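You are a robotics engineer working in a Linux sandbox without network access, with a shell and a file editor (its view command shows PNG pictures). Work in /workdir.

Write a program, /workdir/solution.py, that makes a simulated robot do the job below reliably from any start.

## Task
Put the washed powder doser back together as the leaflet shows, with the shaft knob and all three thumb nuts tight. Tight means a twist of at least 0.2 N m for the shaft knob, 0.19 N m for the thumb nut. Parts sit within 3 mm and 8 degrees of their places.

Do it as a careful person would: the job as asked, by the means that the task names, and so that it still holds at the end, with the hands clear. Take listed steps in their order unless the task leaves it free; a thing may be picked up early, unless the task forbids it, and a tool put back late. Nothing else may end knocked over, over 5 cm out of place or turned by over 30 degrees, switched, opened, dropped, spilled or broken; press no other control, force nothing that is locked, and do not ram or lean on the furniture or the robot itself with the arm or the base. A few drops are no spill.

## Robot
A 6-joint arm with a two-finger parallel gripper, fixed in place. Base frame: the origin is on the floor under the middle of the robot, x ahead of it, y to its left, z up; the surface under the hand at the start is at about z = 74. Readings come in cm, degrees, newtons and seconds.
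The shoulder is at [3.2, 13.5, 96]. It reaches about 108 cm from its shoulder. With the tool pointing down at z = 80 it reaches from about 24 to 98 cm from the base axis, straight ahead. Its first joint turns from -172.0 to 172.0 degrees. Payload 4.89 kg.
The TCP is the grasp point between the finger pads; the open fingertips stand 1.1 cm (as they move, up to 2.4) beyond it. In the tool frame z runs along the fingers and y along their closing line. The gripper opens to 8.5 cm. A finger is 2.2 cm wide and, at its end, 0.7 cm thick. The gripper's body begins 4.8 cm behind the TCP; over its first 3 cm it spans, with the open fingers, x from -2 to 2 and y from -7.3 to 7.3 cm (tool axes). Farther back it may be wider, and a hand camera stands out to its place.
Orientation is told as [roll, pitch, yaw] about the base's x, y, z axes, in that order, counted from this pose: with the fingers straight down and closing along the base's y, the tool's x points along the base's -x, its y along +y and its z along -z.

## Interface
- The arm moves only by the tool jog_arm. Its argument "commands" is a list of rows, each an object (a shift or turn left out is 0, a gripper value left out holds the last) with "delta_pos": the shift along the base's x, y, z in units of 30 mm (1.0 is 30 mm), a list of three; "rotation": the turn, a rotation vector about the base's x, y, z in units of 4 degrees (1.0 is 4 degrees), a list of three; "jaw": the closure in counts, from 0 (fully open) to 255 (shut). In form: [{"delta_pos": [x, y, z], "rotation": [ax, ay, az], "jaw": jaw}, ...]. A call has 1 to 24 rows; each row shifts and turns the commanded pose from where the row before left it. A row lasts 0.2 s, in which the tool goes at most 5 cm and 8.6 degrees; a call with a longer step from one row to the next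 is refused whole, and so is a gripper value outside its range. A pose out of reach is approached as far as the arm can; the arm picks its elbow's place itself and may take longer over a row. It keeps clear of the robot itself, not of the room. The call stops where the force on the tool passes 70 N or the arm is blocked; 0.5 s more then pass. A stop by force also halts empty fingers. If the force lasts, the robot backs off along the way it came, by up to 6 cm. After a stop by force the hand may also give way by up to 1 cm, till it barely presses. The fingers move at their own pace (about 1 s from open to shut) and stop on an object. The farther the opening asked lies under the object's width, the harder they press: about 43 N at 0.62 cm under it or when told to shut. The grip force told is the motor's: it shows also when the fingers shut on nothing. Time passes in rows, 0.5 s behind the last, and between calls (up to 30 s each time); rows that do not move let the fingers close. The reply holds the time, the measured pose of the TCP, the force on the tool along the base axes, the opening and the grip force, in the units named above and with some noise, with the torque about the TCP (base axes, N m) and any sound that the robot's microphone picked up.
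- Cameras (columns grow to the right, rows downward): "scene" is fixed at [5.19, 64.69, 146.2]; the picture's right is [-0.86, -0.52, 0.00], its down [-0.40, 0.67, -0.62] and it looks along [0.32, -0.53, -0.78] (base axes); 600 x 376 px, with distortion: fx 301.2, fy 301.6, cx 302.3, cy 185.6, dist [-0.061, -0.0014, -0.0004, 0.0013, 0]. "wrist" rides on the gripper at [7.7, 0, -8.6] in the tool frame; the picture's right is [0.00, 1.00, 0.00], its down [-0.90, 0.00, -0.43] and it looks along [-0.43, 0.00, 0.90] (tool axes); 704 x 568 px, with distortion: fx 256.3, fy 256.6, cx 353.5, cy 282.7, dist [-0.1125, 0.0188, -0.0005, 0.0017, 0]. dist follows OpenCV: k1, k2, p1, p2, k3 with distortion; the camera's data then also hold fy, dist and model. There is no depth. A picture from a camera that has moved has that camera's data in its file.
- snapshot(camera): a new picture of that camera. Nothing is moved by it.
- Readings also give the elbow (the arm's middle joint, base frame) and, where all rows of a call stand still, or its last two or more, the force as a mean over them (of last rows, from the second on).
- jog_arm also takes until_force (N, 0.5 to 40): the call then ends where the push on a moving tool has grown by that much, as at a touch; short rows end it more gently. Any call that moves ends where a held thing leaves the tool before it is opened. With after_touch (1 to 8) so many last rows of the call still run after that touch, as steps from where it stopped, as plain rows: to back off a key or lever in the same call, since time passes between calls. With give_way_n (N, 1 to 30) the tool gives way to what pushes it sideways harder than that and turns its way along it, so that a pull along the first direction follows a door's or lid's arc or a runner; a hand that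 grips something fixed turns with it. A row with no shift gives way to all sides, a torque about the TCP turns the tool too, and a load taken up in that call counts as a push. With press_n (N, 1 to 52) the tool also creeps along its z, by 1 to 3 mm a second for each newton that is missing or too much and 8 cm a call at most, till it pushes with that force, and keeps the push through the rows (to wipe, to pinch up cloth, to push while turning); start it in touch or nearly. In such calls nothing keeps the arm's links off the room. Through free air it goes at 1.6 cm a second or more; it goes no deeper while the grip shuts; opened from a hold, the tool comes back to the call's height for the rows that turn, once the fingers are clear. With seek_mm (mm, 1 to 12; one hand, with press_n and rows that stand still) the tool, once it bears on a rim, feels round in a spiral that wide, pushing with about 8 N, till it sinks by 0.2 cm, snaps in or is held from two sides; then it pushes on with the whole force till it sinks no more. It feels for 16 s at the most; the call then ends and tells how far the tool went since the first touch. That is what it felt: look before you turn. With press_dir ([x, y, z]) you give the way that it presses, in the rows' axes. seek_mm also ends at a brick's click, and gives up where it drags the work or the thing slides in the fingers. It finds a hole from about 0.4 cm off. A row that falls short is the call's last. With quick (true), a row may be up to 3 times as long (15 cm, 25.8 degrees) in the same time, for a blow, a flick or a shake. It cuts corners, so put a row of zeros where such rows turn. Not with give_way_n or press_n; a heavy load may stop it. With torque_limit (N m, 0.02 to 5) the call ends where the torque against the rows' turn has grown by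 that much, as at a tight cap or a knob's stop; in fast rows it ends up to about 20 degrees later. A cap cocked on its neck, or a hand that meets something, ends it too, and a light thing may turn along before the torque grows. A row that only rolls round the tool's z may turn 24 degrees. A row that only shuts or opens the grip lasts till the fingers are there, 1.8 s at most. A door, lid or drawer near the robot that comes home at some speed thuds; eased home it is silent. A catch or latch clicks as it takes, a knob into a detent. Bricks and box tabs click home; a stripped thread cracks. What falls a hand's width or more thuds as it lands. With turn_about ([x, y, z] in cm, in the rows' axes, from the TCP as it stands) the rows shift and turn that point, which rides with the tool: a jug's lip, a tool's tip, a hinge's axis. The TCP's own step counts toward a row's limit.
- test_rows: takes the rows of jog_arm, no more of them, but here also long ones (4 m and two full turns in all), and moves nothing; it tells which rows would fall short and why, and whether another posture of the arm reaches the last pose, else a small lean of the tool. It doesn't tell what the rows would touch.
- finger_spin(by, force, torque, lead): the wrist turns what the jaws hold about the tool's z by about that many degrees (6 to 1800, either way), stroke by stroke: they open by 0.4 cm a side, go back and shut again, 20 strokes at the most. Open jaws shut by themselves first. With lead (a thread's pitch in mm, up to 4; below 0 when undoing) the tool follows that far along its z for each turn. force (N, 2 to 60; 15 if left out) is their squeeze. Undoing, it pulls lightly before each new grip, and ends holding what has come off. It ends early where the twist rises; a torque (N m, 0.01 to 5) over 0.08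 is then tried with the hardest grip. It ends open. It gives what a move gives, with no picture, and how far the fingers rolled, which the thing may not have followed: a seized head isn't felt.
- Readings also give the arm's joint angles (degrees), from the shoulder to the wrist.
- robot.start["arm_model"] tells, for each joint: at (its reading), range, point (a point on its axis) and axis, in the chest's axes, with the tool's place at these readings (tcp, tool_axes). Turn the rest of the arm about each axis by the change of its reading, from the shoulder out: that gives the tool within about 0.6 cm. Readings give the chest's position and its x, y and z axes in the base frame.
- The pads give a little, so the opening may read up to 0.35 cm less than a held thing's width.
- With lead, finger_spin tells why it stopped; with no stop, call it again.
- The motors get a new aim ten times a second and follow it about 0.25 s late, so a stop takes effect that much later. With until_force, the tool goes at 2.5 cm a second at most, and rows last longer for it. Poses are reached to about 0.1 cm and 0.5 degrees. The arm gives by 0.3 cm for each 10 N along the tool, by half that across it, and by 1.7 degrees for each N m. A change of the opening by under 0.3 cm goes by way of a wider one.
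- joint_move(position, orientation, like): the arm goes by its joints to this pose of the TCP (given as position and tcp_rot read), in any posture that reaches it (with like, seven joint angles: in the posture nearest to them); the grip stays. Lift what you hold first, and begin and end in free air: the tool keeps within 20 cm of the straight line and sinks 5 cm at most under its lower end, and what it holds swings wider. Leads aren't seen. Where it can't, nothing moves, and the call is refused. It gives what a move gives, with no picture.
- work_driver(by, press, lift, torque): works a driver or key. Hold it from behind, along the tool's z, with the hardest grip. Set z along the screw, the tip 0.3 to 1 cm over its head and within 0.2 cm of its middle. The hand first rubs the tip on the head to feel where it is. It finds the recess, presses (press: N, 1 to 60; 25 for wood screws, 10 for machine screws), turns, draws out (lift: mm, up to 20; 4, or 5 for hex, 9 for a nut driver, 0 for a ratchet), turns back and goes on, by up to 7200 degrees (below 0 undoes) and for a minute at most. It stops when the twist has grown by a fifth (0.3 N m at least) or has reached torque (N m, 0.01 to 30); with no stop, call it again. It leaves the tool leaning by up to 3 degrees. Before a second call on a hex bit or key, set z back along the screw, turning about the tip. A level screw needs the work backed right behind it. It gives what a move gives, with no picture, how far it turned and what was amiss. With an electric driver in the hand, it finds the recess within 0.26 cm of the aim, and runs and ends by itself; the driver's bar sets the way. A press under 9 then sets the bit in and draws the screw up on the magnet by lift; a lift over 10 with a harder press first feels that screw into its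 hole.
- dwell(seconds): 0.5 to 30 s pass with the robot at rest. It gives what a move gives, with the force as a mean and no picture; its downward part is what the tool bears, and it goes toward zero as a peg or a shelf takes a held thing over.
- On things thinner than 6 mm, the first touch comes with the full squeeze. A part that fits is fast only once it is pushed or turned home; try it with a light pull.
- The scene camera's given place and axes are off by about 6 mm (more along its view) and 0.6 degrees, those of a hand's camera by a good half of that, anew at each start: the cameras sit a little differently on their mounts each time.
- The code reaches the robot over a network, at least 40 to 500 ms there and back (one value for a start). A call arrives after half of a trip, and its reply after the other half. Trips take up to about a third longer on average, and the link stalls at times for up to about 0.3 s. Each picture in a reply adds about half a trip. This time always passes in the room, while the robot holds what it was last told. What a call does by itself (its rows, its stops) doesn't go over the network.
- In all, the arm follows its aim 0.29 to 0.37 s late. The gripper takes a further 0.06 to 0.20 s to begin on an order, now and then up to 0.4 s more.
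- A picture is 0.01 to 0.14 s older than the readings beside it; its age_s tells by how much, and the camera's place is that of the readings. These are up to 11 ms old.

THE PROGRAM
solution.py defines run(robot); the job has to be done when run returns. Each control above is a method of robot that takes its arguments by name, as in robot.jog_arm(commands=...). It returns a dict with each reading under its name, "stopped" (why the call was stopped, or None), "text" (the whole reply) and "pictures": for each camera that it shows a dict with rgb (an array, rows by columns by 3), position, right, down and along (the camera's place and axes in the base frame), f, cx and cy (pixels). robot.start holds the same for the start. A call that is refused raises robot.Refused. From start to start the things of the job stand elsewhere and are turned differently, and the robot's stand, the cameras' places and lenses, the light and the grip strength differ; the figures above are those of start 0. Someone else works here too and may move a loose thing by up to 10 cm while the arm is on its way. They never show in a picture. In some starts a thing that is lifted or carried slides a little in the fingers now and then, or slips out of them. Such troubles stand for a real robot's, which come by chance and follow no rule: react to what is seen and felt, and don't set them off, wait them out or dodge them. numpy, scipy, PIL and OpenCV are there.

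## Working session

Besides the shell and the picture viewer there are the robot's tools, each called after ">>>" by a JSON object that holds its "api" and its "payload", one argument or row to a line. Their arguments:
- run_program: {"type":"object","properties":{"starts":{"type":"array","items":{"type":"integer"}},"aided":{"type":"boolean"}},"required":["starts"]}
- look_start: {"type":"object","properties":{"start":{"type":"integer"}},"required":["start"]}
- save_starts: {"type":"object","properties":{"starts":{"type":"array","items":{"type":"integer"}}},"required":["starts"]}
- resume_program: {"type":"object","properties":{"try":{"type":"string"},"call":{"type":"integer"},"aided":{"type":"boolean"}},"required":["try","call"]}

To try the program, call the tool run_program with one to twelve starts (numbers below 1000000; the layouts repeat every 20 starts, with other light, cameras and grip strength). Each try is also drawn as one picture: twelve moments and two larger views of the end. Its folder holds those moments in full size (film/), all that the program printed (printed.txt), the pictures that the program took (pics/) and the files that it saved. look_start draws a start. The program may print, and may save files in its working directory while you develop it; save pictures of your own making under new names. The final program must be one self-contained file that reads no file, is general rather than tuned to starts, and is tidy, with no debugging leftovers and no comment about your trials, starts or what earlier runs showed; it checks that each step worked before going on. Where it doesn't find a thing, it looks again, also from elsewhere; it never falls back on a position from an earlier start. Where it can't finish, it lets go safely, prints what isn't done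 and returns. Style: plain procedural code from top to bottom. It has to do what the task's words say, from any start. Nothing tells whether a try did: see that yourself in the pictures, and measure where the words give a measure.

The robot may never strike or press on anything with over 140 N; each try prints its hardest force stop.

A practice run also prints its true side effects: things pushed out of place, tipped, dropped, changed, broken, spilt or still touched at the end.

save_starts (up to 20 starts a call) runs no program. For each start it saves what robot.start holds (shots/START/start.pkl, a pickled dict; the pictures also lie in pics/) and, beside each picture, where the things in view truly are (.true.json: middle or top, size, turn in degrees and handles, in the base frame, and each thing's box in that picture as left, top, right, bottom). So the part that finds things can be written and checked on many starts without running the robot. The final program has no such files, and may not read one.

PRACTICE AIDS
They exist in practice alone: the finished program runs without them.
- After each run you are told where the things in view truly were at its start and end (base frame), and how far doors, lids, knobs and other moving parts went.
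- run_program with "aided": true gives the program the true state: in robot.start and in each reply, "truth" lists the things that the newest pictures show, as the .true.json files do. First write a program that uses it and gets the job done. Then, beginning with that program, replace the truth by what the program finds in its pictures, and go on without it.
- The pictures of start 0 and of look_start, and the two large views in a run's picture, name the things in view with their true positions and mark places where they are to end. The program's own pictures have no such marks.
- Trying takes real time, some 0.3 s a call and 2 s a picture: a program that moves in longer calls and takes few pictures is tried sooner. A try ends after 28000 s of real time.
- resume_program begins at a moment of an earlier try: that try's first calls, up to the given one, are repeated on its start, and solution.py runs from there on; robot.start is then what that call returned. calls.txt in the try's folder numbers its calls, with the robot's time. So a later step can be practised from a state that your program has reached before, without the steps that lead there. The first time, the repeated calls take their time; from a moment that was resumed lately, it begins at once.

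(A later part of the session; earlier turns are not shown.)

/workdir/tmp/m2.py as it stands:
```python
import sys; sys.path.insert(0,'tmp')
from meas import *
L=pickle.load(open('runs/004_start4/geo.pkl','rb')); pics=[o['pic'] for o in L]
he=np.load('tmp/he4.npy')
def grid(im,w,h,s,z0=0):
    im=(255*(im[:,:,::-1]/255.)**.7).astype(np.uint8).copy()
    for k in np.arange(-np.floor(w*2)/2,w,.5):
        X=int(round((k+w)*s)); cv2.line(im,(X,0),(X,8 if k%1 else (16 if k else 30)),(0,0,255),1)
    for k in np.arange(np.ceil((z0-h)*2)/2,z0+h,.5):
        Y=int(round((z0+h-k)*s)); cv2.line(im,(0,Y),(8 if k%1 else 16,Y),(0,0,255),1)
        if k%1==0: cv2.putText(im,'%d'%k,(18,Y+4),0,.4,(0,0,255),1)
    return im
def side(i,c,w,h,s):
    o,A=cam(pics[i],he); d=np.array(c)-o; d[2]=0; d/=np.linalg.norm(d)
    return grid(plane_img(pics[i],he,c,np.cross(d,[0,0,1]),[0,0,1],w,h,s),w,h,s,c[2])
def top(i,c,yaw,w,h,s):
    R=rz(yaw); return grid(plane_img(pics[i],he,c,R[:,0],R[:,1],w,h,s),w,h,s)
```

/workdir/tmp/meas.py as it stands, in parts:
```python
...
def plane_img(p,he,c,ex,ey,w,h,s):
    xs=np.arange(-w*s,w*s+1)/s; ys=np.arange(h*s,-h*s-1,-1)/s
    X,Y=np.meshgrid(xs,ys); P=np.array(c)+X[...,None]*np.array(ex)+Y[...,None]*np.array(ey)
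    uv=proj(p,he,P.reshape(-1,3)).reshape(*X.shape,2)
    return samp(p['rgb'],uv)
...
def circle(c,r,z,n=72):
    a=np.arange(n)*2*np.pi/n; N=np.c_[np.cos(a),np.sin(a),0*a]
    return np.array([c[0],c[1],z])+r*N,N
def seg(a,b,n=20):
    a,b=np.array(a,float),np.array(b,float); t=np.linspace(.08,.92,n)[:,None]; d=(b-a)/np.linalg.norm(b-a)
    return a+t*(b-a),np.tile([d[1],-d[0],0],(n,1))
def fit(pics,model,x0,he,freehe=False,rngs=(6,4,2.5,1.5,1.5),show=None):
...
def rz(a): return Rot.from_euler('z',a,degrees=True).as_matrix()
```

View /workdir/tmp/v.png

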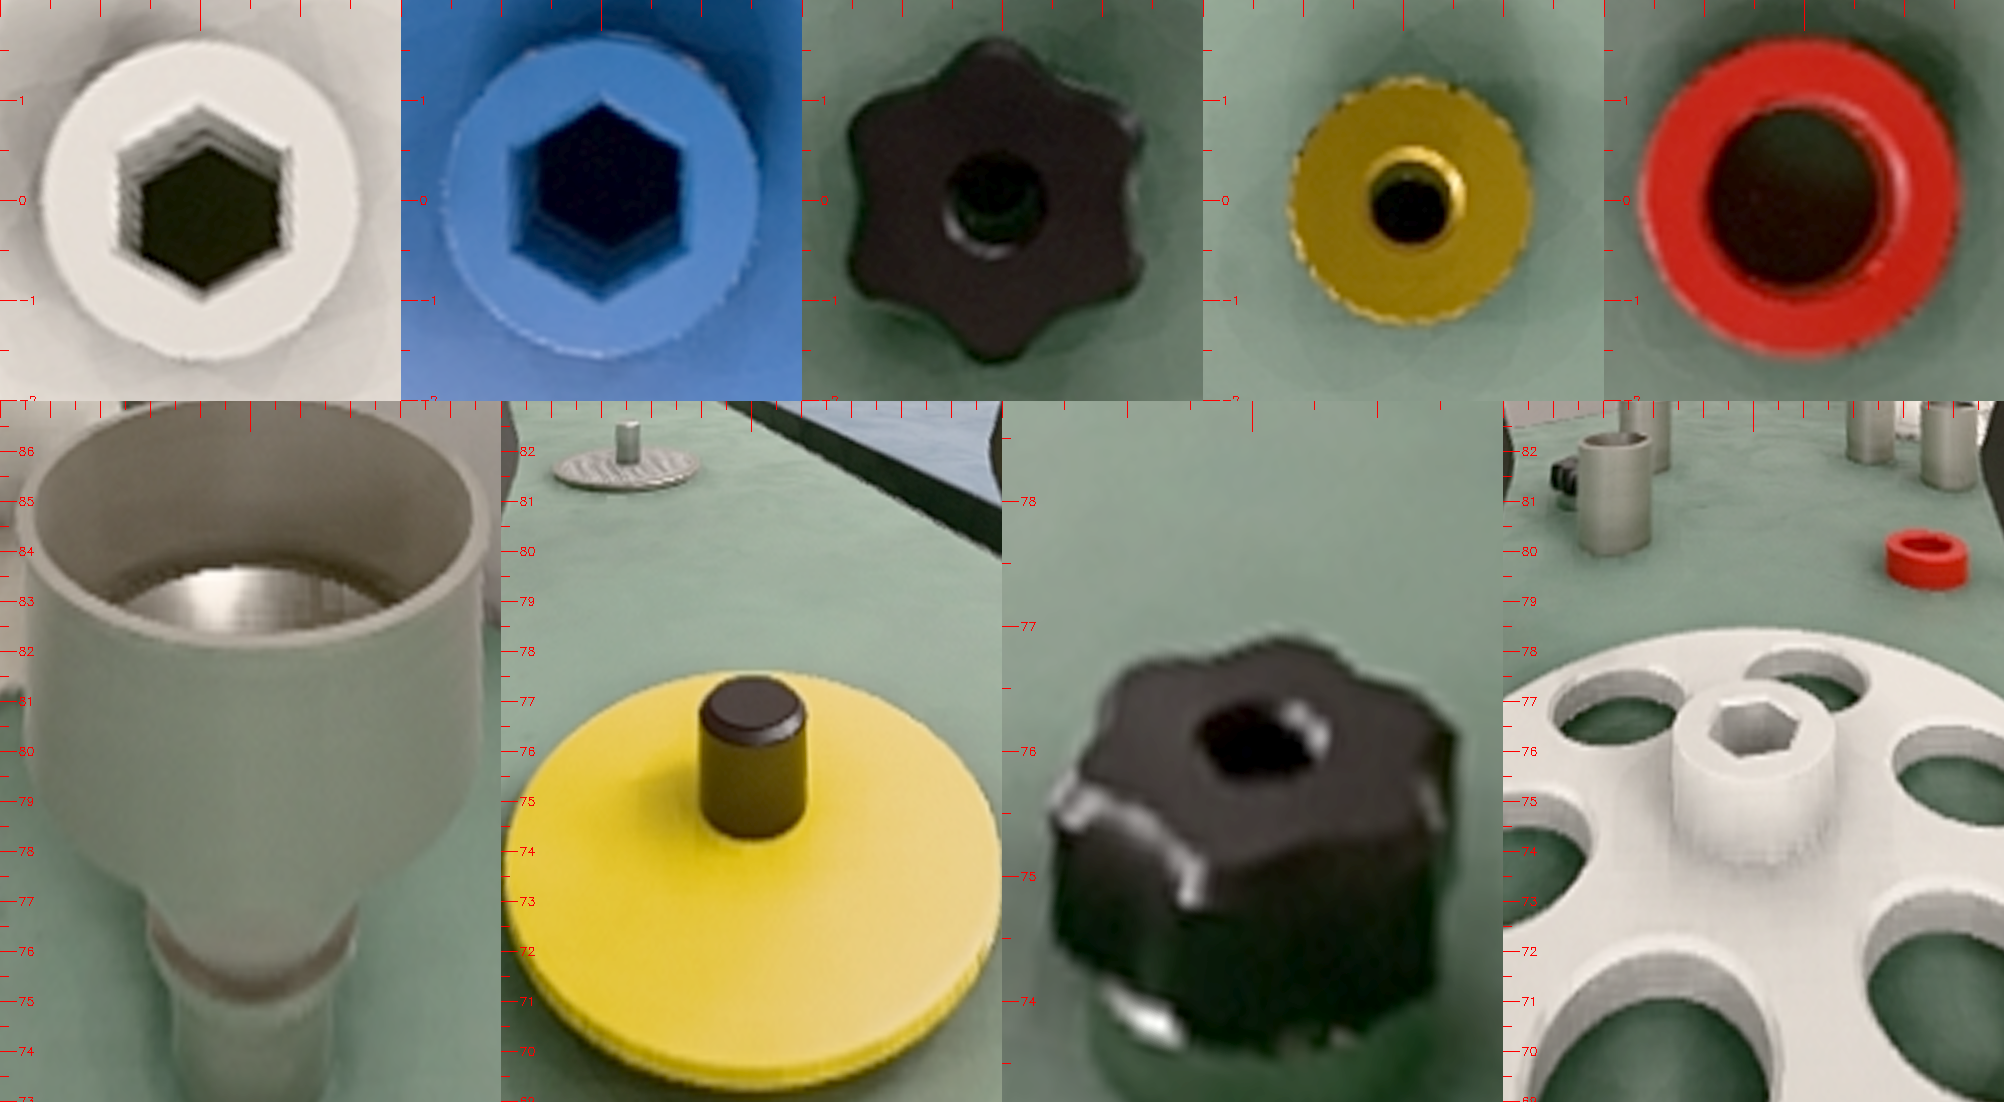

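```bash
cd /workdir; cat > tmp/a.py <<'E'
import sys; sys.path.insert(0,'tmp')
from m2 import *
def mk(x):
    cx,cy,yaw,zp,zw,r,a,b=x
    R=rz(yaw); c=np.array([cx,cy,0])
    K=[c+R@[sx*a,sy*b,zp] for sx,sy in((1,-1),(1,1),(-1,1),(-1,-1))]
    return [(*circle(c,r,zw),1)]+[(*seg(K[i],K[(i+1)%4]),1) for i in range(4)]
def fromreading(o):
    s=o['r'];p=dict(o['pic'])
    R=Rot.from_euler('xyz',s['tcp_rot'],degrees=True).as_matrix()@np.diag([-1,1,-1.])
    a=np.radians(25.5)
    p['position']=s['position']+R@[7.68,0,-8.575];p['along']=R@[-np.sin(a),0,np.cos(a)];p['right']=R@[0,1,0];p['down']=R@[-np.cos(a),0,-np.sin(a)]
    return p
for P in (pics[:11],[fromreading(o) for o in L[:11]]):
    x,h=fit(P,mk,[54.03,14.98,0,77.9,78.45,7.4,8.5,12.5],he,True,rngs=(2.5,1.5,1.5)); print(x,h)
    for p in P[:5]+P[8:9]:
        y,_=fit([p],lambda y:mk(np.r_[y,x[3:]]),x[:3],h,rngs=(1.5,1.5)); print(y-x[:3])
def wp(x):
    R=Rot.from_euler('xyz',x[3:6],degrees=True).as_matrix(); l,w=x[6:8]
    K=[x[:3]+R@[sx*l,sy*w,0] for sx,sy in((1,-1),(1,1),(-1,1),(-1,-1))]
    return [(*seg(K[i],K[(i+1)%4]),1) for i in range(4)]
for pitch in(13,-13):
    x,_=fit(pics[31:37],wp,[31.5,-19.5,76.2,0,pitch,-75,4.35,1.1],he,rngs=(10,8,6,4,2,1.5)); print(x)
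R=Rot.from_euler('xyz',x[3:6],degrees=True).as_matrix()
ims=[grid(plane_img(pics[i],he,x[:3],R[:,0],R[:,1],5,1.5,90),5,1.5,90) for i in (31,33)]
ims2=[grid(plane_img(pics[i],he,x[:3]+R@[0,sy,-1.5],R[:,0],R[:,2],5,1.5,90),5,1.5,90,-1.5) for i,sy in ((32,1.1),(34,-1.1))]
cv2.imwrite('tmp/v.png',np.vstack([np.hstack(ims),np.hstack(ims2)]))
E
python3 tmp/a.py | grep -v "  n "
```

```text
[54.039 15.     0.03  77.901 78.49   7.369  8.467 12.452] [ 0.227  0.172 -0.435 -0.094 -0.036 -0.172]
[ 0.    -0.015  0.067]
[ 0.014 -0.006  0.012]
[-0.002 -0.012  0.008]
[-0.018 -0.003 -0.017]
[0.003 0.014 0.003]
[0.01  0.017 0.045]
[53.984 15.001 -0.053 77.964 78.545  7.359  8.454 12.43 ] [ 0.183  0.2   -0.447 -0.032  0.005 -0.098]
[ 0.027 -0.027  0.05 ]
[0.005 0.002 0.031]
[-0.003 -0.009  0.012]
[ 0.003 -0.009 -0.024]
[0.003 0.019 0.041]
[-0.013 -0.006 -0.055]
[ 31.516 -19.285  76.165  -0.311 -13.175 -74.857   4.341   1.076]
[ 31.515 -19.284  76.163  -0.342 -13.218 -74.846   4.342   1.077]
```

View /workdir/tmp/v.png

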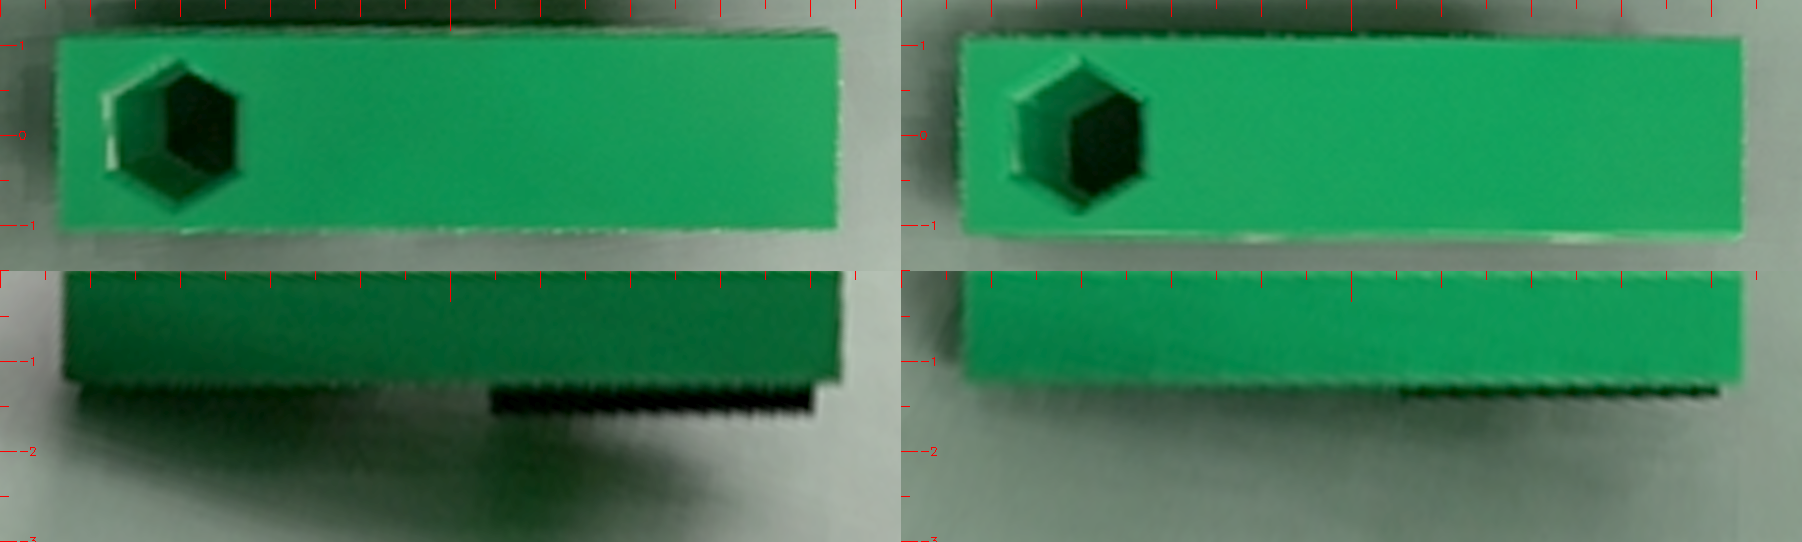

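```bash
cd /workdir; mkdir -p src; cat > src/a_core.py <<'E'
"""Assembles the powder doser in the order of its leaflet.

Lengths are in cm, angles in degrees, forces in N. A pose is a pair (place, rotation matrix).
The doser's frame has its origin on the table under the shaft, x away from the label, y to the left.
"""
from types import SimpleNamespace

import cv2
import numpy as np
from scipy.spatial.transform import Rotation

TABLE = 74.0
UP = np.array([0.0, 0.0, 1.0])
FINGERS_DOWN = np.diag([-1.0, 1.0, -1.0])
CAMERA_IN_TOOL = np.array([7.68, 0.0, -8.58])
FULL_OPENING = 8.53

S = SimpleNamespace()


# ---------------------------------------------------------------- geometry

def turn(vector):
    return Rotation.from_rotvec(np.radians(vector)).as_matrix()


def turn_vector(R):
    return np.degrees(Rotation.from_matrix(R).as_rotvec())


def about_z(angle):
    return turn([0, 0, angle])


def heading(vector):
    return np.degrees(np.arctan2(vector[1], vector[0]))


def wrap(angle, period=360):
    return (angle + period / 2) % period - period / 2


def unit(vectors):
    return vectors / np.maximum(np.linalg.norm(vectors, axis=-1, keepdims=True), 1e-9)


def apart(a, b):
    return float(np.hypot(a[0] - b[0], a[1] - b[1]))


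def tilt_of(R):
    return np.degrees(np.arccos(np.clip(R[2, 2], -1, 1)))


def compose(a, b):
    return a[0] + a[1] @ b[0], a[1] @ b[1]


def invert(a):
    return -a[1].T @ a[0], a[1].T


def place(pose, points):
    return pose[0] + np.asarray(points, float) @ pose[1].T


def level_pose(x, y, z, yaw=0.0):
    return np.array([x, y, z], float), about_z(yaw)


def tool_axes(yaw, lean=0.0):
    """The tool with its camera behind it as seen along yaw, the fingers leaning ahead by lean."""
    return about_z(yaw) @ turn([0, -lean, 0]) @ FINGERS_DOWN


def tip_depth(width):
    """How far the fingertips stand beyond the TCP at this opening."""
    return 2.4 + 5.715 * (np.sqrt(1 - (width / 11.43 - 0.105) ** 2) - 0.9945)


def box_corners(x, y, z):
    return np.array([[a, b, c] for a in x for b in y for c in z], float)


E
cat > src/b_pic.py <<'E'
# ---------------------------------------------------------------- pictures

def make_view(picture, width=None):
    """A picture with what is needed to measure in it; width is the opening, for the wrist camera."""
    view = SimpleNamespace(
        image=picture["rgb"].astype(np.float32), width=width, on_wrist=width is not None,
        origin=np.array(picture["position"], float),
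        axes=Rotation.from_matrix(np.c_[picture["right"], picture["down"], picture["along"]]).as_matrix(),
        focal=np.array([picture["f"], picture.get("fy", picture["f"])]),
        centre=np.array([picture["cx"], picture["cy"]]),
        dist=np.array(picture.get("dist", [0] * 5), float))
    if view.on_wrist:
        R = view.axes @ turn([25.5, 0, 0]).T @ about_z(90).T
        view.tool = view.origin - R @ CAMERA_IN_TOOL, R
    view.free = free_of_gripper(view)
    view.colour = balanced(view)
    return view


def camera_pose(view, mount=None):
    if not view.on_wrist:
        return view.origin, view.axes
    mount = S.mount if mount is None else mount
    return view.origin + view.axes @ mount[:3], view.axes @ turn(mount[3:])


def project(view, points, mount=None):
    """Pixels of points; those that the lens can't see come out far off the picture."""
    origin, axes = camera_pose(view, mount)
    q = (points - origin) @ axes
    depth = np.maximum(q[..., 2], 1e-3)
    x, y = q[..., 0] / depth, q[..., 1] / depth
    k1, k2, p1, p2, k3 = view.dist
    r2 = np.minimum(x * x + y * y, 5.0)
    gain = 1 + r2 * (k1 + r2 * (k2 + r2 * k3))
    u = x * gain + 2 * p1 * x * y + p2 * (r2 + 2 * x * x)
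    v = y * gain + 2 * p2 * x * y + p1 * (r2 + 2 * y * y)
    return np.clip(np.stack([u, v], -1) * view.focal + view.centre, -5000, 5000)


def on_plane(view, pixels, z):
    """Where the rays through these pixels meet the level z."""
    K = np.array([[view.focal[0], 0, view.centre[0]], [0, view.focal[1], view.centre[1]], [0, 0, 1]])
    flat = cv2.undistortPointsIter(np.array(pixels, float).reshape(-1, 1, 2), K, view.dist, None, None,
                                   (cv2.TERM_CRITERIA_COUNT, 25, 0)).reshape(-1, 2)
    origin, axes = camera_pose(view)
    rays = np.c_[flat, np.ones(len(flat))] @ axes.T
    return origin + rays * ((z - origin[2]) / np.minimum(rays[:, 2:], -1e-3))


def sample(image, pixels, how=cv2.INTER_LINEAR):
    grid = pixels.reshape(-1, 1, 2) if pixels.ndim == 2 else pixels
    values = cv2.remap(image, grid.astype(np.float32), None, how)
    return values.reshape(pixels.shape[:-1] + image.shape[2:])


def free_of_gripper(view):
    """1 where the picture shows the room, 0 where it shows the gripper."""
    free = np.ones(view.image.shape[:2], np.uint8)
    if view.on_wrist:
        half, tip = view.width / 2, tip_depth(view.width)
        pad = box_corners((-1.1, 1.1), (half - 0.05, half + 0.8), (tip - 4, tip))
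        back = box_corners((-1.35, 1.35), (half + 0.4, half + 1.5), (tip - 4, tip - 1.3))
        link = np.r_[box_corners((-2, 2), (half, half + 3.1), (tip - 5.6, tip - 3.7)),
                     box_corners((-2, 2), (0.6, 7.0), (-8.0, -7.0))]
        palm = box_corners((-3.1, 3.1), (0, 4), (-8.0, -6.2))
        for corners in (pad, back, link, palm):
            for side in (1, -1):
                pixels = project(view, place(view.tool, corners * [1, side, 1]))
                cv2.fillConvexPoly(free, cv2.convexHull(pixels.astype(np.int32)), 0)
        free[480:] = 0
    free[[0, -1]] = free[:, [0, -1]] = 0
    margin = 7 if S.calibrated or not view.on_wrist else 27
    return cv2.erode(free, np.ones((margin, margin), np.uint8)).astype(np.float32)


def greenness(colour):
    return (colour[..., 1] - (colour[..., 0] + colour[..., 2]) / 2) / (colour.sum(-1) + 30)


def balanced(view):
    """The picture scaled so that the green table has its usual colour."""
    smooth = cv2.GaussianBlur(view.image, (0, 0), 0.7)
    some = smooth[::4, ::4][view.free[::4, ::4] > 0]
    green = greenness(some)
    table = some[(green > 0.035) & (green < 0.16) & (some[:, 1] > 35)]
    if len(table) < 200:
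        return smooth
    return smooth * (np.array([92, 120, 96]) / np.median(table, 0)).astype(np.float32)


def plan_grid(middle, half, step):
    """The x, y of a square of cells around middle, as an array of rows by columns by 2."""
    line = np.arange(-half, half + step / 2, step)
    return np.stack(np.meshgrid(middle[0] + line, middle[1] + line), -1)


def plan_view(view, grid, z):
    """The picture laid onto the level z: its colours, and where it shows that level."""
    pixels = project(view, np.dstack([grid, np.full(grid.shape[:2], z)]))
    return sample(view.colour, pixels), sample(view.free, pixels) > 0.99


def ramp(values, low, high):
    return np.clip((values - low) / (high - low), 0, 1).astype(np.float32)


def spread(image, kernel):
    return cv2.filter2D(image.astype(np.float32), -1, kernel.astype(np.float32), borderType=cv2.BORDER_CONSTANT)


def mean_under(values, seen, kernel):
    """The mean of the seen values under a stencil, and the share of the stencil that was seen."""
    share = spread(seen, kernel / kernel.sum())
    return spread(values * seen, kernel / kernel.sum()) / np.maximum(share, 0.05), share


def table_colour(colour):
    green = greenness(colour)
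    return ramp(green, 0.025, 0.05) * ramp(green, 0.2, 0.15) * ramp(colour[..., 1], 20, 40)


def pale_colour(colour):
    return ramp(greenness(colour), 0.05, 0.025) * ramp(colour.min(-1), 70, 100)


def spot_doser(view, middle, half):
    """The best match for the doser's pale plate on the green table: its score and rough pose."""
    step = 0.5
    grid = plan_grid(middle, half, step)
    colour, seen = plan_view(view, grid, TABLE + 4)
    pale, table, light = pale_colour(colour), table_colour(colour), np.log(colour.sum(-1) + 30)
    stencil = plan_grid((0, 0), 19, step)
    radius = np.linalg.norm(stencil, axis=-1)
    inner, _ = mean_under(light, seen, (radius > 5) & (radius < 7))
    outer, _ = mean_under(light, seen, (radius > 7.6) & (radius < 8.5))
    best = 0, None
    for yaw in range(0, 180, 5):
        u, v = np.moveaxis(np.abs(stencil @ about_z(yaw)[:2, :2]), -1, 0)
        outside = np.maximum(u - 8.5, v - 12.5)
        plate, share = mean_under(pale, seen, outside < -0.3)
        border, _ = mean_under(table, seen, (outside > 0.3) & (outside < 2.5))
        score = plate ** 2 * border * ramp(share, 0.3, 0.9) * (0.5 + 0.5 * ramp(inner - outer, 0, 0.15))
        cell = np.unravel_index(score.argmax(), score.shape)
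        if score[cell] > best[0]:
            best = float(score[cell]), level_pose(*grid[cell], TABLE, yaw)
    return best


E
cat > tmp/dev.py <<'E'
import sys, glob, pickle, json, types, time
import numpy as np, cv2
np.set_printoptions(suppress=True,precision=3,linewidth=200)
src=''.join(open(f).read() for f in sorted(glob.glob('/workdir/src/[a-y]_*.py')))
open('/workdir/tmp/cat.py','w').write(src)
exec(compile(src,'/workdir/tmp/cat.py','exec'))
S.mount=np.zeros(6); S.calibrated=False
def load(i): return pickle.load(open(f'/workdir/shots/{i}/start.pkl','rb'))
def truth(i):
    seen={}
    for c in ['scene','wrist']:
        for t in json.load(open(f'/workdir/shots/{i}/pics/000_{c}.true.json'))['things']: seen[(t['name'],tuple(t['centre']))]=t
    return list(seen.values())
def sheet(ims,cols,name='/workdir/tmp/v.png'):
    ims=[np.clip(i,0,255).astype(np.uint8) for i in ims]
    h=max(i.shape[0] for i in ims); w=max(i.shape[1] for i in ims)
    ims=[cv2.copyMakeBorder(i,0,h-i.shape[0],0,w-i.shape[1],cv2.BORDER_CONSTANT) for i in ims]
    while len(ims)%cols: ims.append(np.zeros_like(ims[0]))
    cv2.imwrite(name,np.vstack([np.hstack(ims[k:k+cols]) for k in range(0,len(ims),cols)])[:,:,::-1])
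E
cat > tmp/a.py <<'E'
exec(open('/workdir/tmp/dev.py').read())
for i in range(20):
    s=load(i); out=[]
    for c in('scene','wrist'):
        v=make_view(s['pictures'][c],s['width'] if c=='wrist' else None)
        t=time.time(); sc,p=spot_doser(v,(45,-10),75)
        out.append('%.2f %s %d'%(sc,p[0][:2],heading(p[1][:,0])))
    print(i,out,round(time.time()-t,2))
v=make_view(s['pictures']['wrist'],s['width']); print(v.tool,s['position'])
S.calibrated=True; S.mount=np.load('tmp/he4.npy')
ims=[]
for r,p in pickle.load(open('runs/005_start4/grip.pkl','rb'))[::3]:
    v=make_view(p,r['width']); im=255*(v.image/255)**.6; im[cv2.Canny(v.free.astype(np.uint8)*255,10,20)>0]=(255,0,0); ims.append(im[250:])
sheet(ims,3)
E
python3 tmp/a.py
```

```text
Traceback (most recent call last):
  File "/workdir/tmp/a.py", line 7, in <module>
    out.append('%.2f %s %d'%(sc,p[0][:2],heading(p[1][:,0])))
                                ~^^^
TypeError: 'NoneType' object is not subscriptable
```

View /workdir/tmp/v.png

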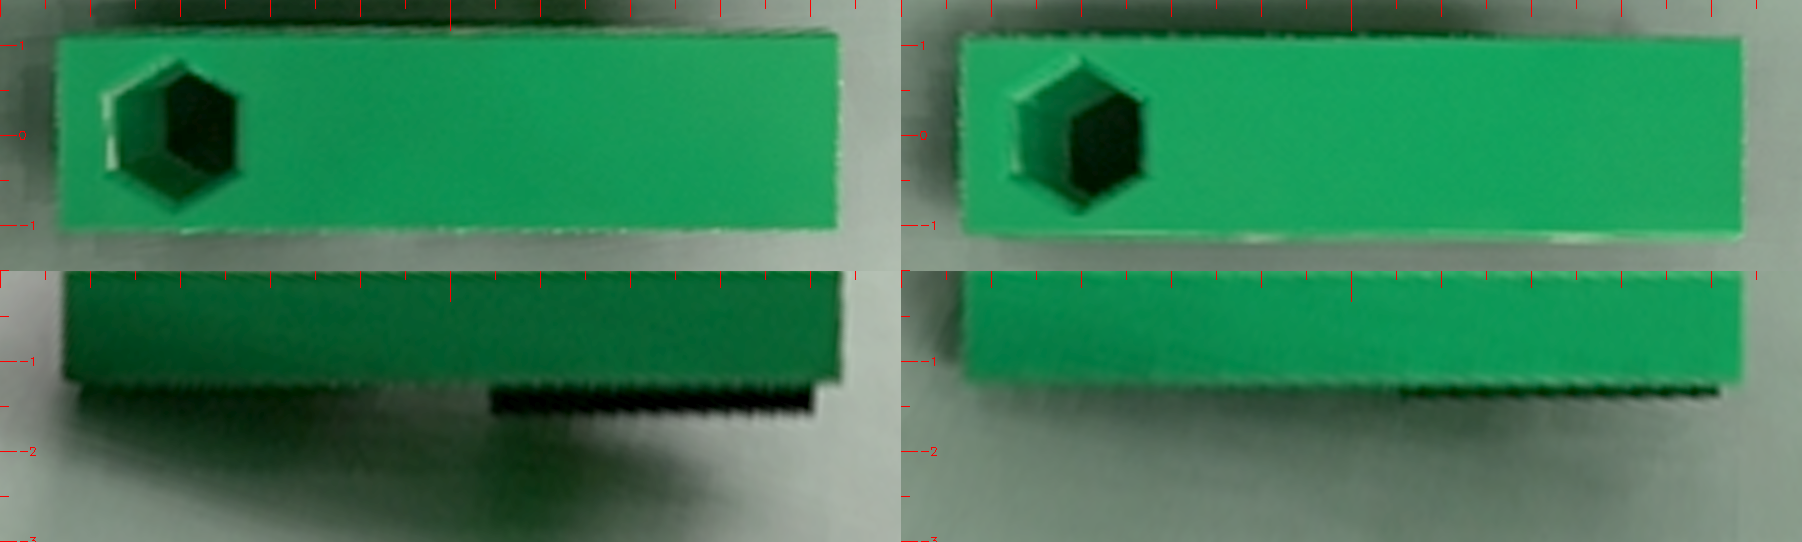

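```bash
cd /workdir; python3 - <<'E'
import re
s=open('src/b_pic.py').read()
s=s.replace("R = view.axes @ turn([25.5, 0, 0]).T @ about_z(90).T","R = view.axes @ (turn([0, -CAMERA_SLANT, 0]) @ about_z(90)).T")
open('src/b_pic.py','w').write(s)
s=open('src/a_core.py').read()
s=s.replace("FULL_OPENING","CAMERA_SLANT = 25.5\nFULL_OPENING")
open('src/a_core.py','w').write(s)
E
python3 tmp/a.py
```

```text
0 ['0.69 [54.5 24.5] 0', '0.87 [53.5 25. ] 0'] 2.42
1 ['0.94 [ 59. -32.] 135', '0.67 [ 59.5 -31.5] 135'] 2.43
2 ['0.41 [114.  -11.5] 50', '0.37 [ 72.5 -28.5] 140'] 2.47
3 ['0.63 [ 61.  -28.5] 135', '0.83 [ 63. -27.] 135'] 2.41
4 ['0.84 [53.5 15.5] 0', '0.77 [53.5 15. ] 0'] 2.44
5 ['0.71 [ 64. -24.] 135', '0.65 [ 66.  -24.5] 135'] 2.44
6 ['0.54 [ 57. -29.] 135', '0.67 [ 55.5 -28. ] 135'] 2.4
7 ['0.64 [ 51.5 -30.5] 135', '0.65 [ 53. -31.] 135'] 2.4
8 ['0.65 [ 50. -36.] 135', '0.83 [ 49. -35.] 135'] 2.54
9 ['0.79 [ 49.  -35.5] 135', '0.70 [ 48. -35.] 135'] 2.42
10 ['0.76 [ 61.  -25.5] 135', '0.76 [ 59.5 -24. ] 135'] 2.41
11 ['0.86 [ 52.  -30.5] 135', '0.67 [ 52. -31.] 135'] 2.42
12 ['0.84 [69.5 30. ] 0', '0.75 [68.5 29.5] 0'] 2.49
13 ['0.73 [ 60.5 -24.5] 135', '0.86 [ 59.5 -24. ] 135'] 2.44
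14 ['0.72 [ 57.5 -39. ] 135', '0.56 [ 59.5 -38. ] 135'] 2.41
15 ['0.67 [ 56.5 -33. ] 135', '0.33 [ 56. -34.] 135'] 2.41
16 ['0.77 [ 61.5 -26.5] 135', '0.60 [ 62.  -27.5] 135'] 2.47
17 ['0.87 [ 64. -27.] 135', '0.54 [ 63.  -27.5] 135'] 2.44
18 ['0.83 [ 59.5 -65. ] 135', '0.64 [ 59.  -66.5] 135'] 2.4
19 ['0.92 [ 53. -38.] 135', '0.73 [ 52. -38.] 135'] 2.41
(array([ 25.987, -36.207, 113.787]), array([[-1., -0., -0.],
       [-0.,  1., -0.],
       [ 0., -0., -1.]])) [25.96, -36.24, 113.79]
```

```bash
cd /workdir; cat > tmp/a.py <<'E'
exec(open('/workdir/tmp/dev.py').read())
ims=[];D={};B={}
for i in range(20):
    s=load(i)
    v=make_view(s['pictures']['wrist'],s['width']); sc,p=spot_doser(v,(55,-10),62)
    if heading(p[1][:,0])>90: p=p[0],p[1]@about_z(180)
    B[i]=p
    for t in truth(i): D.setdefault(t['name'],[]).append(place(invert(p),t['centre']))
    if i in(0,1,3,8,12,13,18,19,9):
        g=plan_grid((0,0),75,.25)[:,120:-120]; P=place(p,np.dstack([g,0*g[...,0]]))
        v=make_view(s['pictures']['scene'])
        im=sample(v.colour,project(v,P)).transpose(1,0,2)[::-1,::-1].copy(); cv2.putText(im,str(i),(5,25),0,1,(255,0,0),2); ims.append(im)
    print(i,place(invert(p),[0,0,74])[:2],end='; ')
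pickle.dump(B,open('tmp/bases.pkl','wb'))
print()
for n,L in D.items(): print(n,np.min(L,0)[:2],np.max(L,0)[:2])
sheet(ims,3)
E
python3 tmp/a.py
```

```text
0 [-53.5 -25. ]; 1 [-64.347 -19.799]; 2 [-73.858 -24.77 ]; 3 [-63.64  -25.456]; 4 [-53.5 -15. ]; 5 [-63.993 -29.345]; 6 [-59.043 -19.445]; 7 [-59.397 -15.556]; 8 [-59.397  -9.899]; 9 [-58.69   -9.192]; 10 [-59.043 -25.102]; 11 [-58.69  -14.849]; 12 [-68.5 -29.5]; 13 [-59.043 -25.102]; 14 [-68.943 -15.203]; 15 [-63.64  -15.556]; 16 [-63.286 -24.395]; 17 [-63.993 -25.102]; 18 [-88.388   4.95 ]; 19 [-63.64   -9.899]; 
white dosing disc [-23.052   3.677] [-12.445  25.597]
blue dosing disc [-21.496 -28.001] [-16.8   -14.071]
dosing sleeve [-29.486 -11.102] [16.122 50.4  ]
spacer ring [-23.405  14.142] [ 7.849 55.791]
powder wiper [-25.597 -49.073] [15.061 -2.192]
hopper bridge [-28.143 -13.789] [16.758  5.091]
steel hopper [ -2.121 -37.406] [ 24.6   -10.112]
lump screen [-20.6   -53.033] [ 8.98  -3.536]
hopper lid [-26.658 -54.5  ] [-10.607 -11.667]
shaft knob [-26.587  15.981] [ 8.273 54.589]
thumb nut [-29.062  -3.606] [10.394 47.023]
```

View /workdir/tmp/v.png

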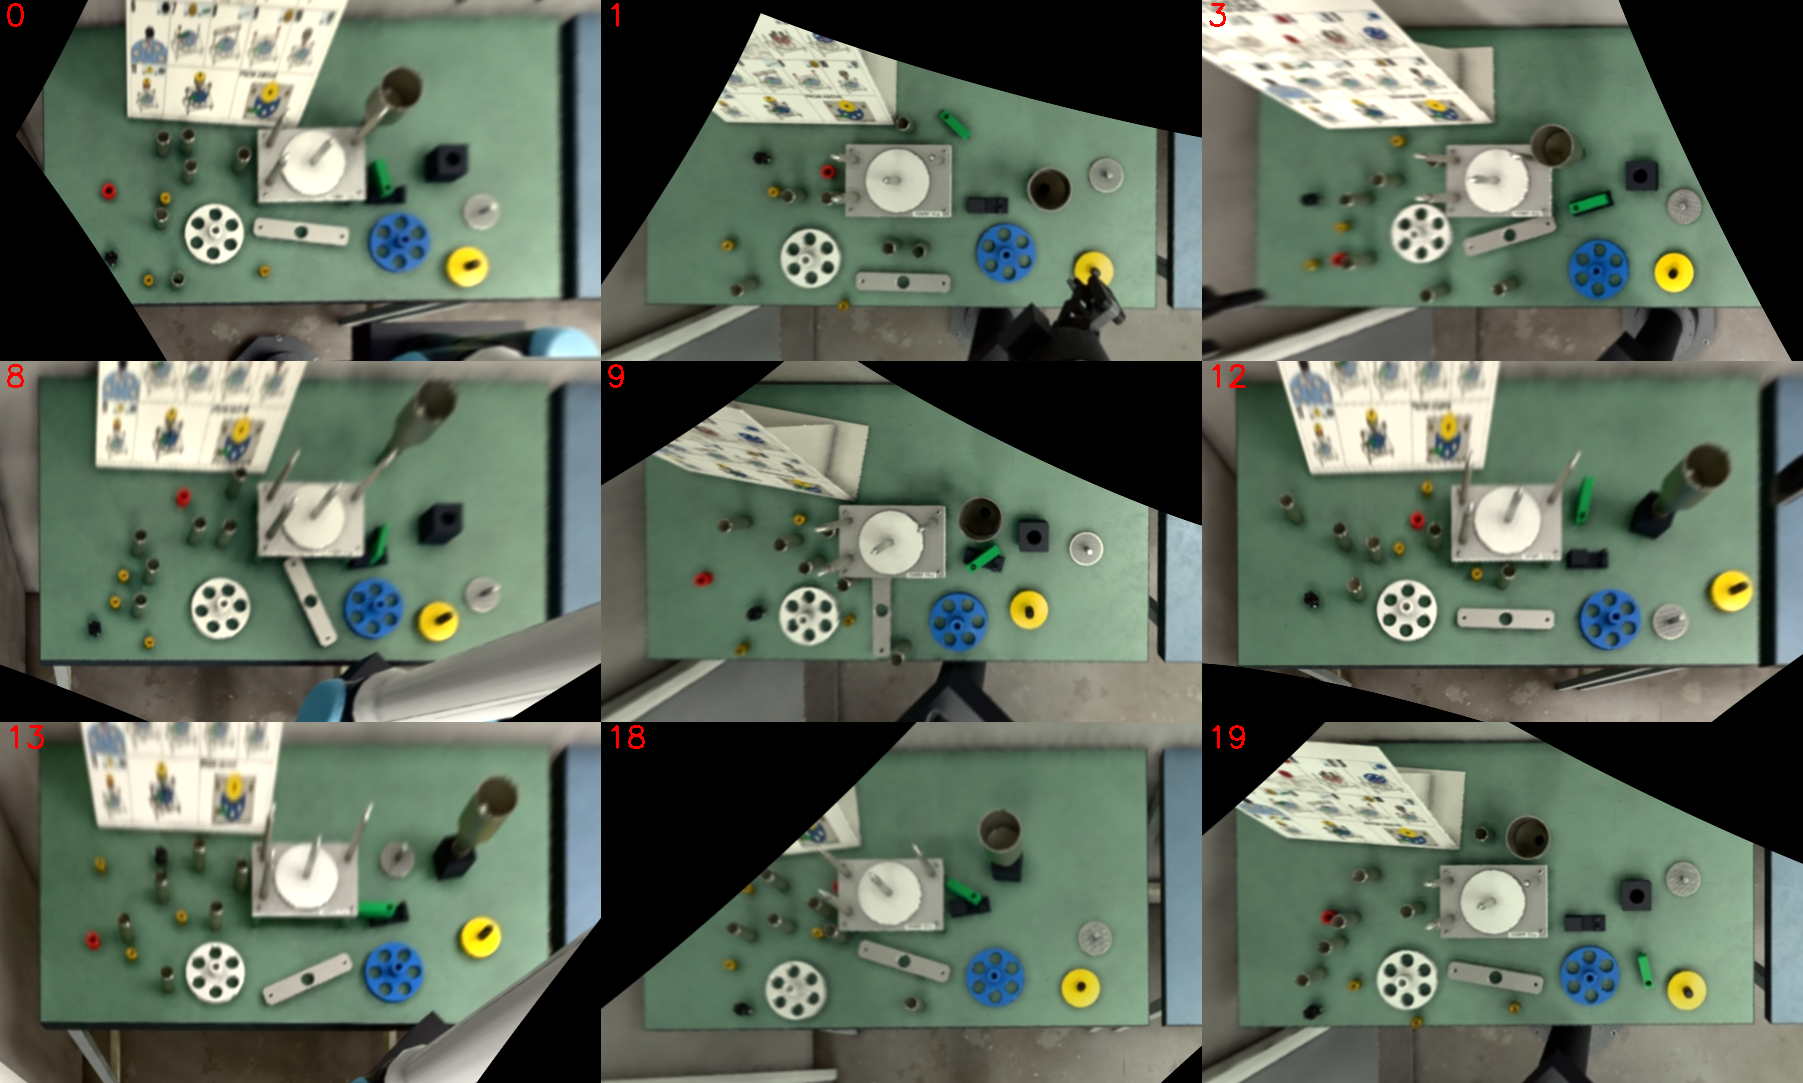

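```bash
cd /workdir; cat > src/e_move.py <<'E'
# ---------------------------------------------------------------- the arm

def note(reply):
    S.p = np.array(reply["position"], float)
    S.R = Rotation.from_euler("xyz", reply["tcp_rot"], degrees=True).as_matrix() @ FINGERS_DOWN
    S.width, S.force, S.joints = reply["width"], np.array(reply["ft_force"], float), reply["joint angles"]
    S.reply = reply
    return reply["stopped"]


def jog(rows, **options):
    """Runs the rows; returns why they were stopped, or None."""
    for first in range(0, len(rows), 24):
        stopped = note(S.robot.jog_arm(commands=rows[first:first + 24], **options))
        if stopped:
            return stopped
    return None


def row(shift=(0, 0, 0), rotation=(0, 0, 0)):
    return {"delta_pos": [float(a) / 3 for a in shift], "rotation": [float(a) / 4 for a in rotation]}


def jaw_row(width):
    return {"jaw": int(np.clip(round((FULL_OPENING - width) * 30), 0, 255))}


def arm_heading(point):
    """The first joint's angle when the wrist stands over this point."""
    offset = point[:2] - S.pivot[:2]
    return heading(offset) - np.degrees(np.arcsin(13.3 / max(np.linalg.norm(offset), 14)))


def yaw_of(R):
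    """The tool's yaw, its lean left aside."""
    M = R @ FINGERS_DOWN
    return np.degrees(np.arctan2(M[1, 0] - M[0, 1], M[0, 0] + M[1, 1]))


def twist(p, R):
    """How far the last joint is from its middle in this pose."""
    return wrap(yaw_of(R) - arm_heading(p - 24.2 * R[:, 2]))


def stretch(p, R):
    """The distance from shoulder to wrist in this pose; the straight arm spans 81.7."""
    wrist = p - 24.2 * R[:, 2]
    across = about_z(arm_heading(wrist))[:, 1]
    link = unit(np.cross(R[:, 2], across))
    return float(np.linalg.norm(wrist - 10 * link - 13.3 * across - S.pivot))


def reachable(p, R, limit=81.0):
    return 19 < stretch(p, R) < limit and abs(twist(p, R)) < 166


def rows_between(start, end, step):
    """Rows from pose to pose: round the robot's column, and with the last joint inside its range."""
    (p0, R0), (p1, R1) = start, end
    a0, a1 = p0 - S.pivot, p1 - S.pivot
    swing = wrap(heading(a1) - heading(a0))
    yaw0, yaw1 = yaw_of(R0), yaw_of(R1)
    spin = wrap(yaw1 - yaw0)
    spin += 360 * round((twist(p1, R1) - twist(p0, R0) + swing - spin) / 360)
    lean0 = about_z(-yaw0) @ R0
    lean = turn_vector(about_z(-yaw1) @ R1 @ lean0.T)
    count = max(1, int(np.ceil(max(np.linalg.norm(p1 - p0) * (1 + abs(swing) / 500) / step,
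                                   (abs(spin) + np.linalg.norm(lean)) / 8))))
    poses = []
    for t in np.linspace(0, 1, count + 1):
        p = p0 + t * (p1 - p0)
        if abs(swing) > 40:
            p = S.pivot + about_z(swing * t) @ (a0 + t * (about_z(-swing) @ a1 - a0))
        poses.append((p, about_z(yaw0 + spin * t) @ turn(lean * t) @ lean0))
    return [row(b[0] - a[0], turn_vector(b[1] @ a[1].T)) for a, b in zip(poses, poses[1:])]


def move(*poses, step=4.0, rest=0, **options):
    """Goes through the poses, pausing at each corner; returns why it was stopped, or None."""
    rows, last = [], (S.p, S.R)
    for pose in poses:
        rows += ([row()] if rows else []) + rows_between(last, pose, step)
        last = pose
    return jog(rows + [row()] * rest, **options)


def look():
    return make_view(S.robot.snapshot(camera="wrist")["pictures"]["wrist"], S.width)


def camera_at(point, yaw, lean=0.0):
    """The tool pose that puts the camera at this point, drawn toward the robot if that is out of reach."""
    R = tool_axes(yaw, lean)
    p = np.array(point, float) - R @ CAMERA_IN_TOOL
    inward = unit((S.pivot - p) * [1, 1, 0])
    while stretch(p, R) > 80 and apart(p, S.pivot) > 40:
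        p = p + inward
    return p, R


E
cat > tmp/main.py <<'E'
import pickle, time
def run(robot):
    S.robot=robot; S.mount=np.zeros(6); S.calibrated=False
    note(robot.start)
    S.pivot=np.array(robot.start['arm_model']['point'][0])+robot.start['chest position']
    out=[]
    def shot(tag,pose):
        st=move(pose,rest=2)
        q=robot.snapshot(camera='wrist')
        print(tag,(S.p-pose[0]).round(2),turn_vector(S.R@pose[1].T).round(1),st,round(twist(*pose)),S.joints[6],round(stretch(*pose),1),S.joints[3])
        out.append(dict(tag=tag,r=S.reply,pic=q['pictures']['wrist'],truth=q.get('truth')))
        return make_view(q['pictures']['wrist'],S.width)
    views=[make_view(robot.start['pictures']['scene']),make_view(robot.start['pictures']['wrist'],S.width)]
    score,base=max((spot_doser(v,(55,-10),62) for v in views),key=lambda a:a[0])
    az=heading(base[0]-S.pivot)
    move((np.r_[S.p[:2],113],S.R))
    v=shot('over',camera_at(base[0]-about_z(az)@[12,0,-47],az))
    score,base=spot_doser(v,base[0],45)
    if base[1][:,0]@(base[0]-S.pivot)<0: base=base[0],base[1]@about_z(180)
    yaw=heading(base[1][:,0])
    print(score,base[0],yaw)
    for u,w in ((-20,-45),(2,-45),(2,-15),(-20,-15),(-20,15),(-20,42),(0,42),(0,15)):
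        shot('survey',camera_at(place(base,[u,w,32]),yaw))
    for a,back,lean in ((-110,4,0),(-60,13,25),(0,4,0),(60,13,25),(110,4,0)):
        shot('cal',camera_at(place(base,about_z(a)@[-back,0,25]),yaw+a,lean))
    pickle.dump((base,out),open('survey.pkl','wb'))
E
cat > build.sh <<'E'
#!/bin/sh
cd /workdir; cat src/[a-y]_*.py ${1:-src/z_run.py} > solution.py; python3 -m py_compile solution.py
E
chmod +x build.sh; ./build.sh tmp/main.py
```

```text
(no output)
```

>>> {"api": "run_program", "payload": {
  "starts": [18]
}}

```text
start 18: the program ran to its end; ended at 66 s after 29 calls; force stops 0; side effects: none; picture: runs/006_start18/film.png
truly, at the start (base frame, cm): white dosing disc middle [62.0, -32.8, 75.3], turned -130.0 degrees; blue dosing disc middle [28.7, -70.1, 75.1], turned -136.0 degrees; dosing sleeve middle [37.4, -51.5, 76.3], turned 77.0 degrees; dosing sleeve middle [74.6, -42.9, 76.3], turned 137.0 degrees; dosing sleeve middle [70.4, -52.3, 76.3], turned 167.0 degrees; dosing sleeve middle [83.2, -49.2, 76.3], turned -142.0 degrees; dosing sleeve middle [80.0, -34.6, 76.3], turned 109.0 degrees; dosing sleeve middle [63.1, -50.3, 76.3], turned -20.0 degrees; spacer ring middle [72.0, -59.0, 74.6], turned 139.0 degrees; powder wiper middle [48.5, -79.6, 75.6], turned 12.0 degrees; hopper bridge middle [47.7, -57.0, 74.5], turned 27.0 degrees; steel hopper middle [46.0, -92.2, 80.2], turned -141.0 degrees; lump screen middle [17.8, -94.6, 75.5], turned -55.0 degrees; hopper lid middle [11.6, -83.1, 75.5], turned -158.0 degrees; shaft knob middle [67.7, -20.5, 75.1], turned 89.0 degrees; thumb nut middle [77.7, -26.2, 74.8], turned -103.0 degrees
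truly, at the end (base frame, cm): white dosing disc middle [62.0, -32.8, 75.3], turned -130.0 degrees; blue dosing disc middle [28.7, -70.1, 75.1], turned -136.0 degrees; dosing sleeve middle [37.4, -51.5, 76.3], turned 77.0 degrees; dosing sleeve middle [74.6, -42.9, 76.3], turned 137.0 degrees; dosing sleeve middle [70.4, -52.3, 76.3], turned 167.0 degrees; dosing sleeve middle [83.2, -49.2, 76.3], turned -142.0 degrees; dosing sleeve middle [80.0, -34.6, 76.3], turned 109.0 degrees; dosing sleeve middle [63.1, -50.3, 76.3], turned -20.0 degrees; spacer ring middle [72.0, -59.0, 74.6], turned 139.0 degrees; powder wiper middle [48.5, -79.6, 75.6], turned 12.0 degrees; hopper bridge middle [47.7, -57.0, 74.5], turned 27.0 degrees; steel hopper middle [46.0, -92.2, 80.2], turned -141.0 degrees; lump screen middle [17.8, -94.6, 75.5], turned -55.0 degrees; hopper lid middle [11.6, -83.1, 75.5], turned -158.0 degrees; shaft knob middle [67.7, -20.5, 75.1], turned 89.0 degrees; thumb nut middle [67.7, -47.1, 74.8], turned 105.0 degrees
over [0.01 0.07 0.04] [0. 0. 0.] None 10 -9.6 79.9 24.8
0.8150023221969604 [ 59.5 -66.5  74. ] -45.00000000000002
survey [-0.04 -0.04 -0.05] [-0.  -0.1 -0.3] None 46 -45.4 79.8 25.1
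survey [ 0.17 -0.06 -0.09] [0.  0.  0.1] None 39 -38.8 79.2 28.2
survey [-0.07  0.05 -0.02] [0.  0.  0.1] None 23 -23.4 79.8 25.5
survey [ 0.17  0.1  -0.09] [0.  0.  0.1] None 28 -28.5 70.2 61.9
survey [-0.22 -0.24  0.32] [0.  0.  0.1] None 6 -6.4 66.7 70.5
survey [ 0.    0.16 -0.12] [0.  0.  0.1] None -15 14.6 73.1 53.3
survey [ 0.09 -0.19  0.11] [-0.1  0.  -0.4] None -11 10.9 79.4 26.4
survey [-0.09  0.09 -0.19] [0.1 0.2 0.1] None 5 -5.4 79.9 24.8
cal [-0.08  0.2  -0.01] [-0.  -0.1  0.1] None -92 92.2 75.8 44.9
cal [ 0.01 -0.1  -0.03] [ 0.   0.1 -0. ] None -52 48.7 70.1 61.7
cal [-0.15 -0.07 -0.04] [ 0.  -0.1  0.1] None 15 -15.0 79.2 28.8
cal [ 0.01  0.11 -0.06] [-0.2  0.  -0.1] None 84 -83.1 72.8 54.7
cal [ 0.01  0.01 -0.03] [ 0.1  0.3 -0.3] None 123 -122.7 75.1 46.1
```

```bash
cd /workdir; sed -i 's/^def run(robot):/def print(*a):\n    open("log.txt","a").write(" ".join(map(str,a))+"\\n")\ndef run(robot):/' tmp/main.py; ./build.sh tmp/main.py
```

```text
(no output)
```

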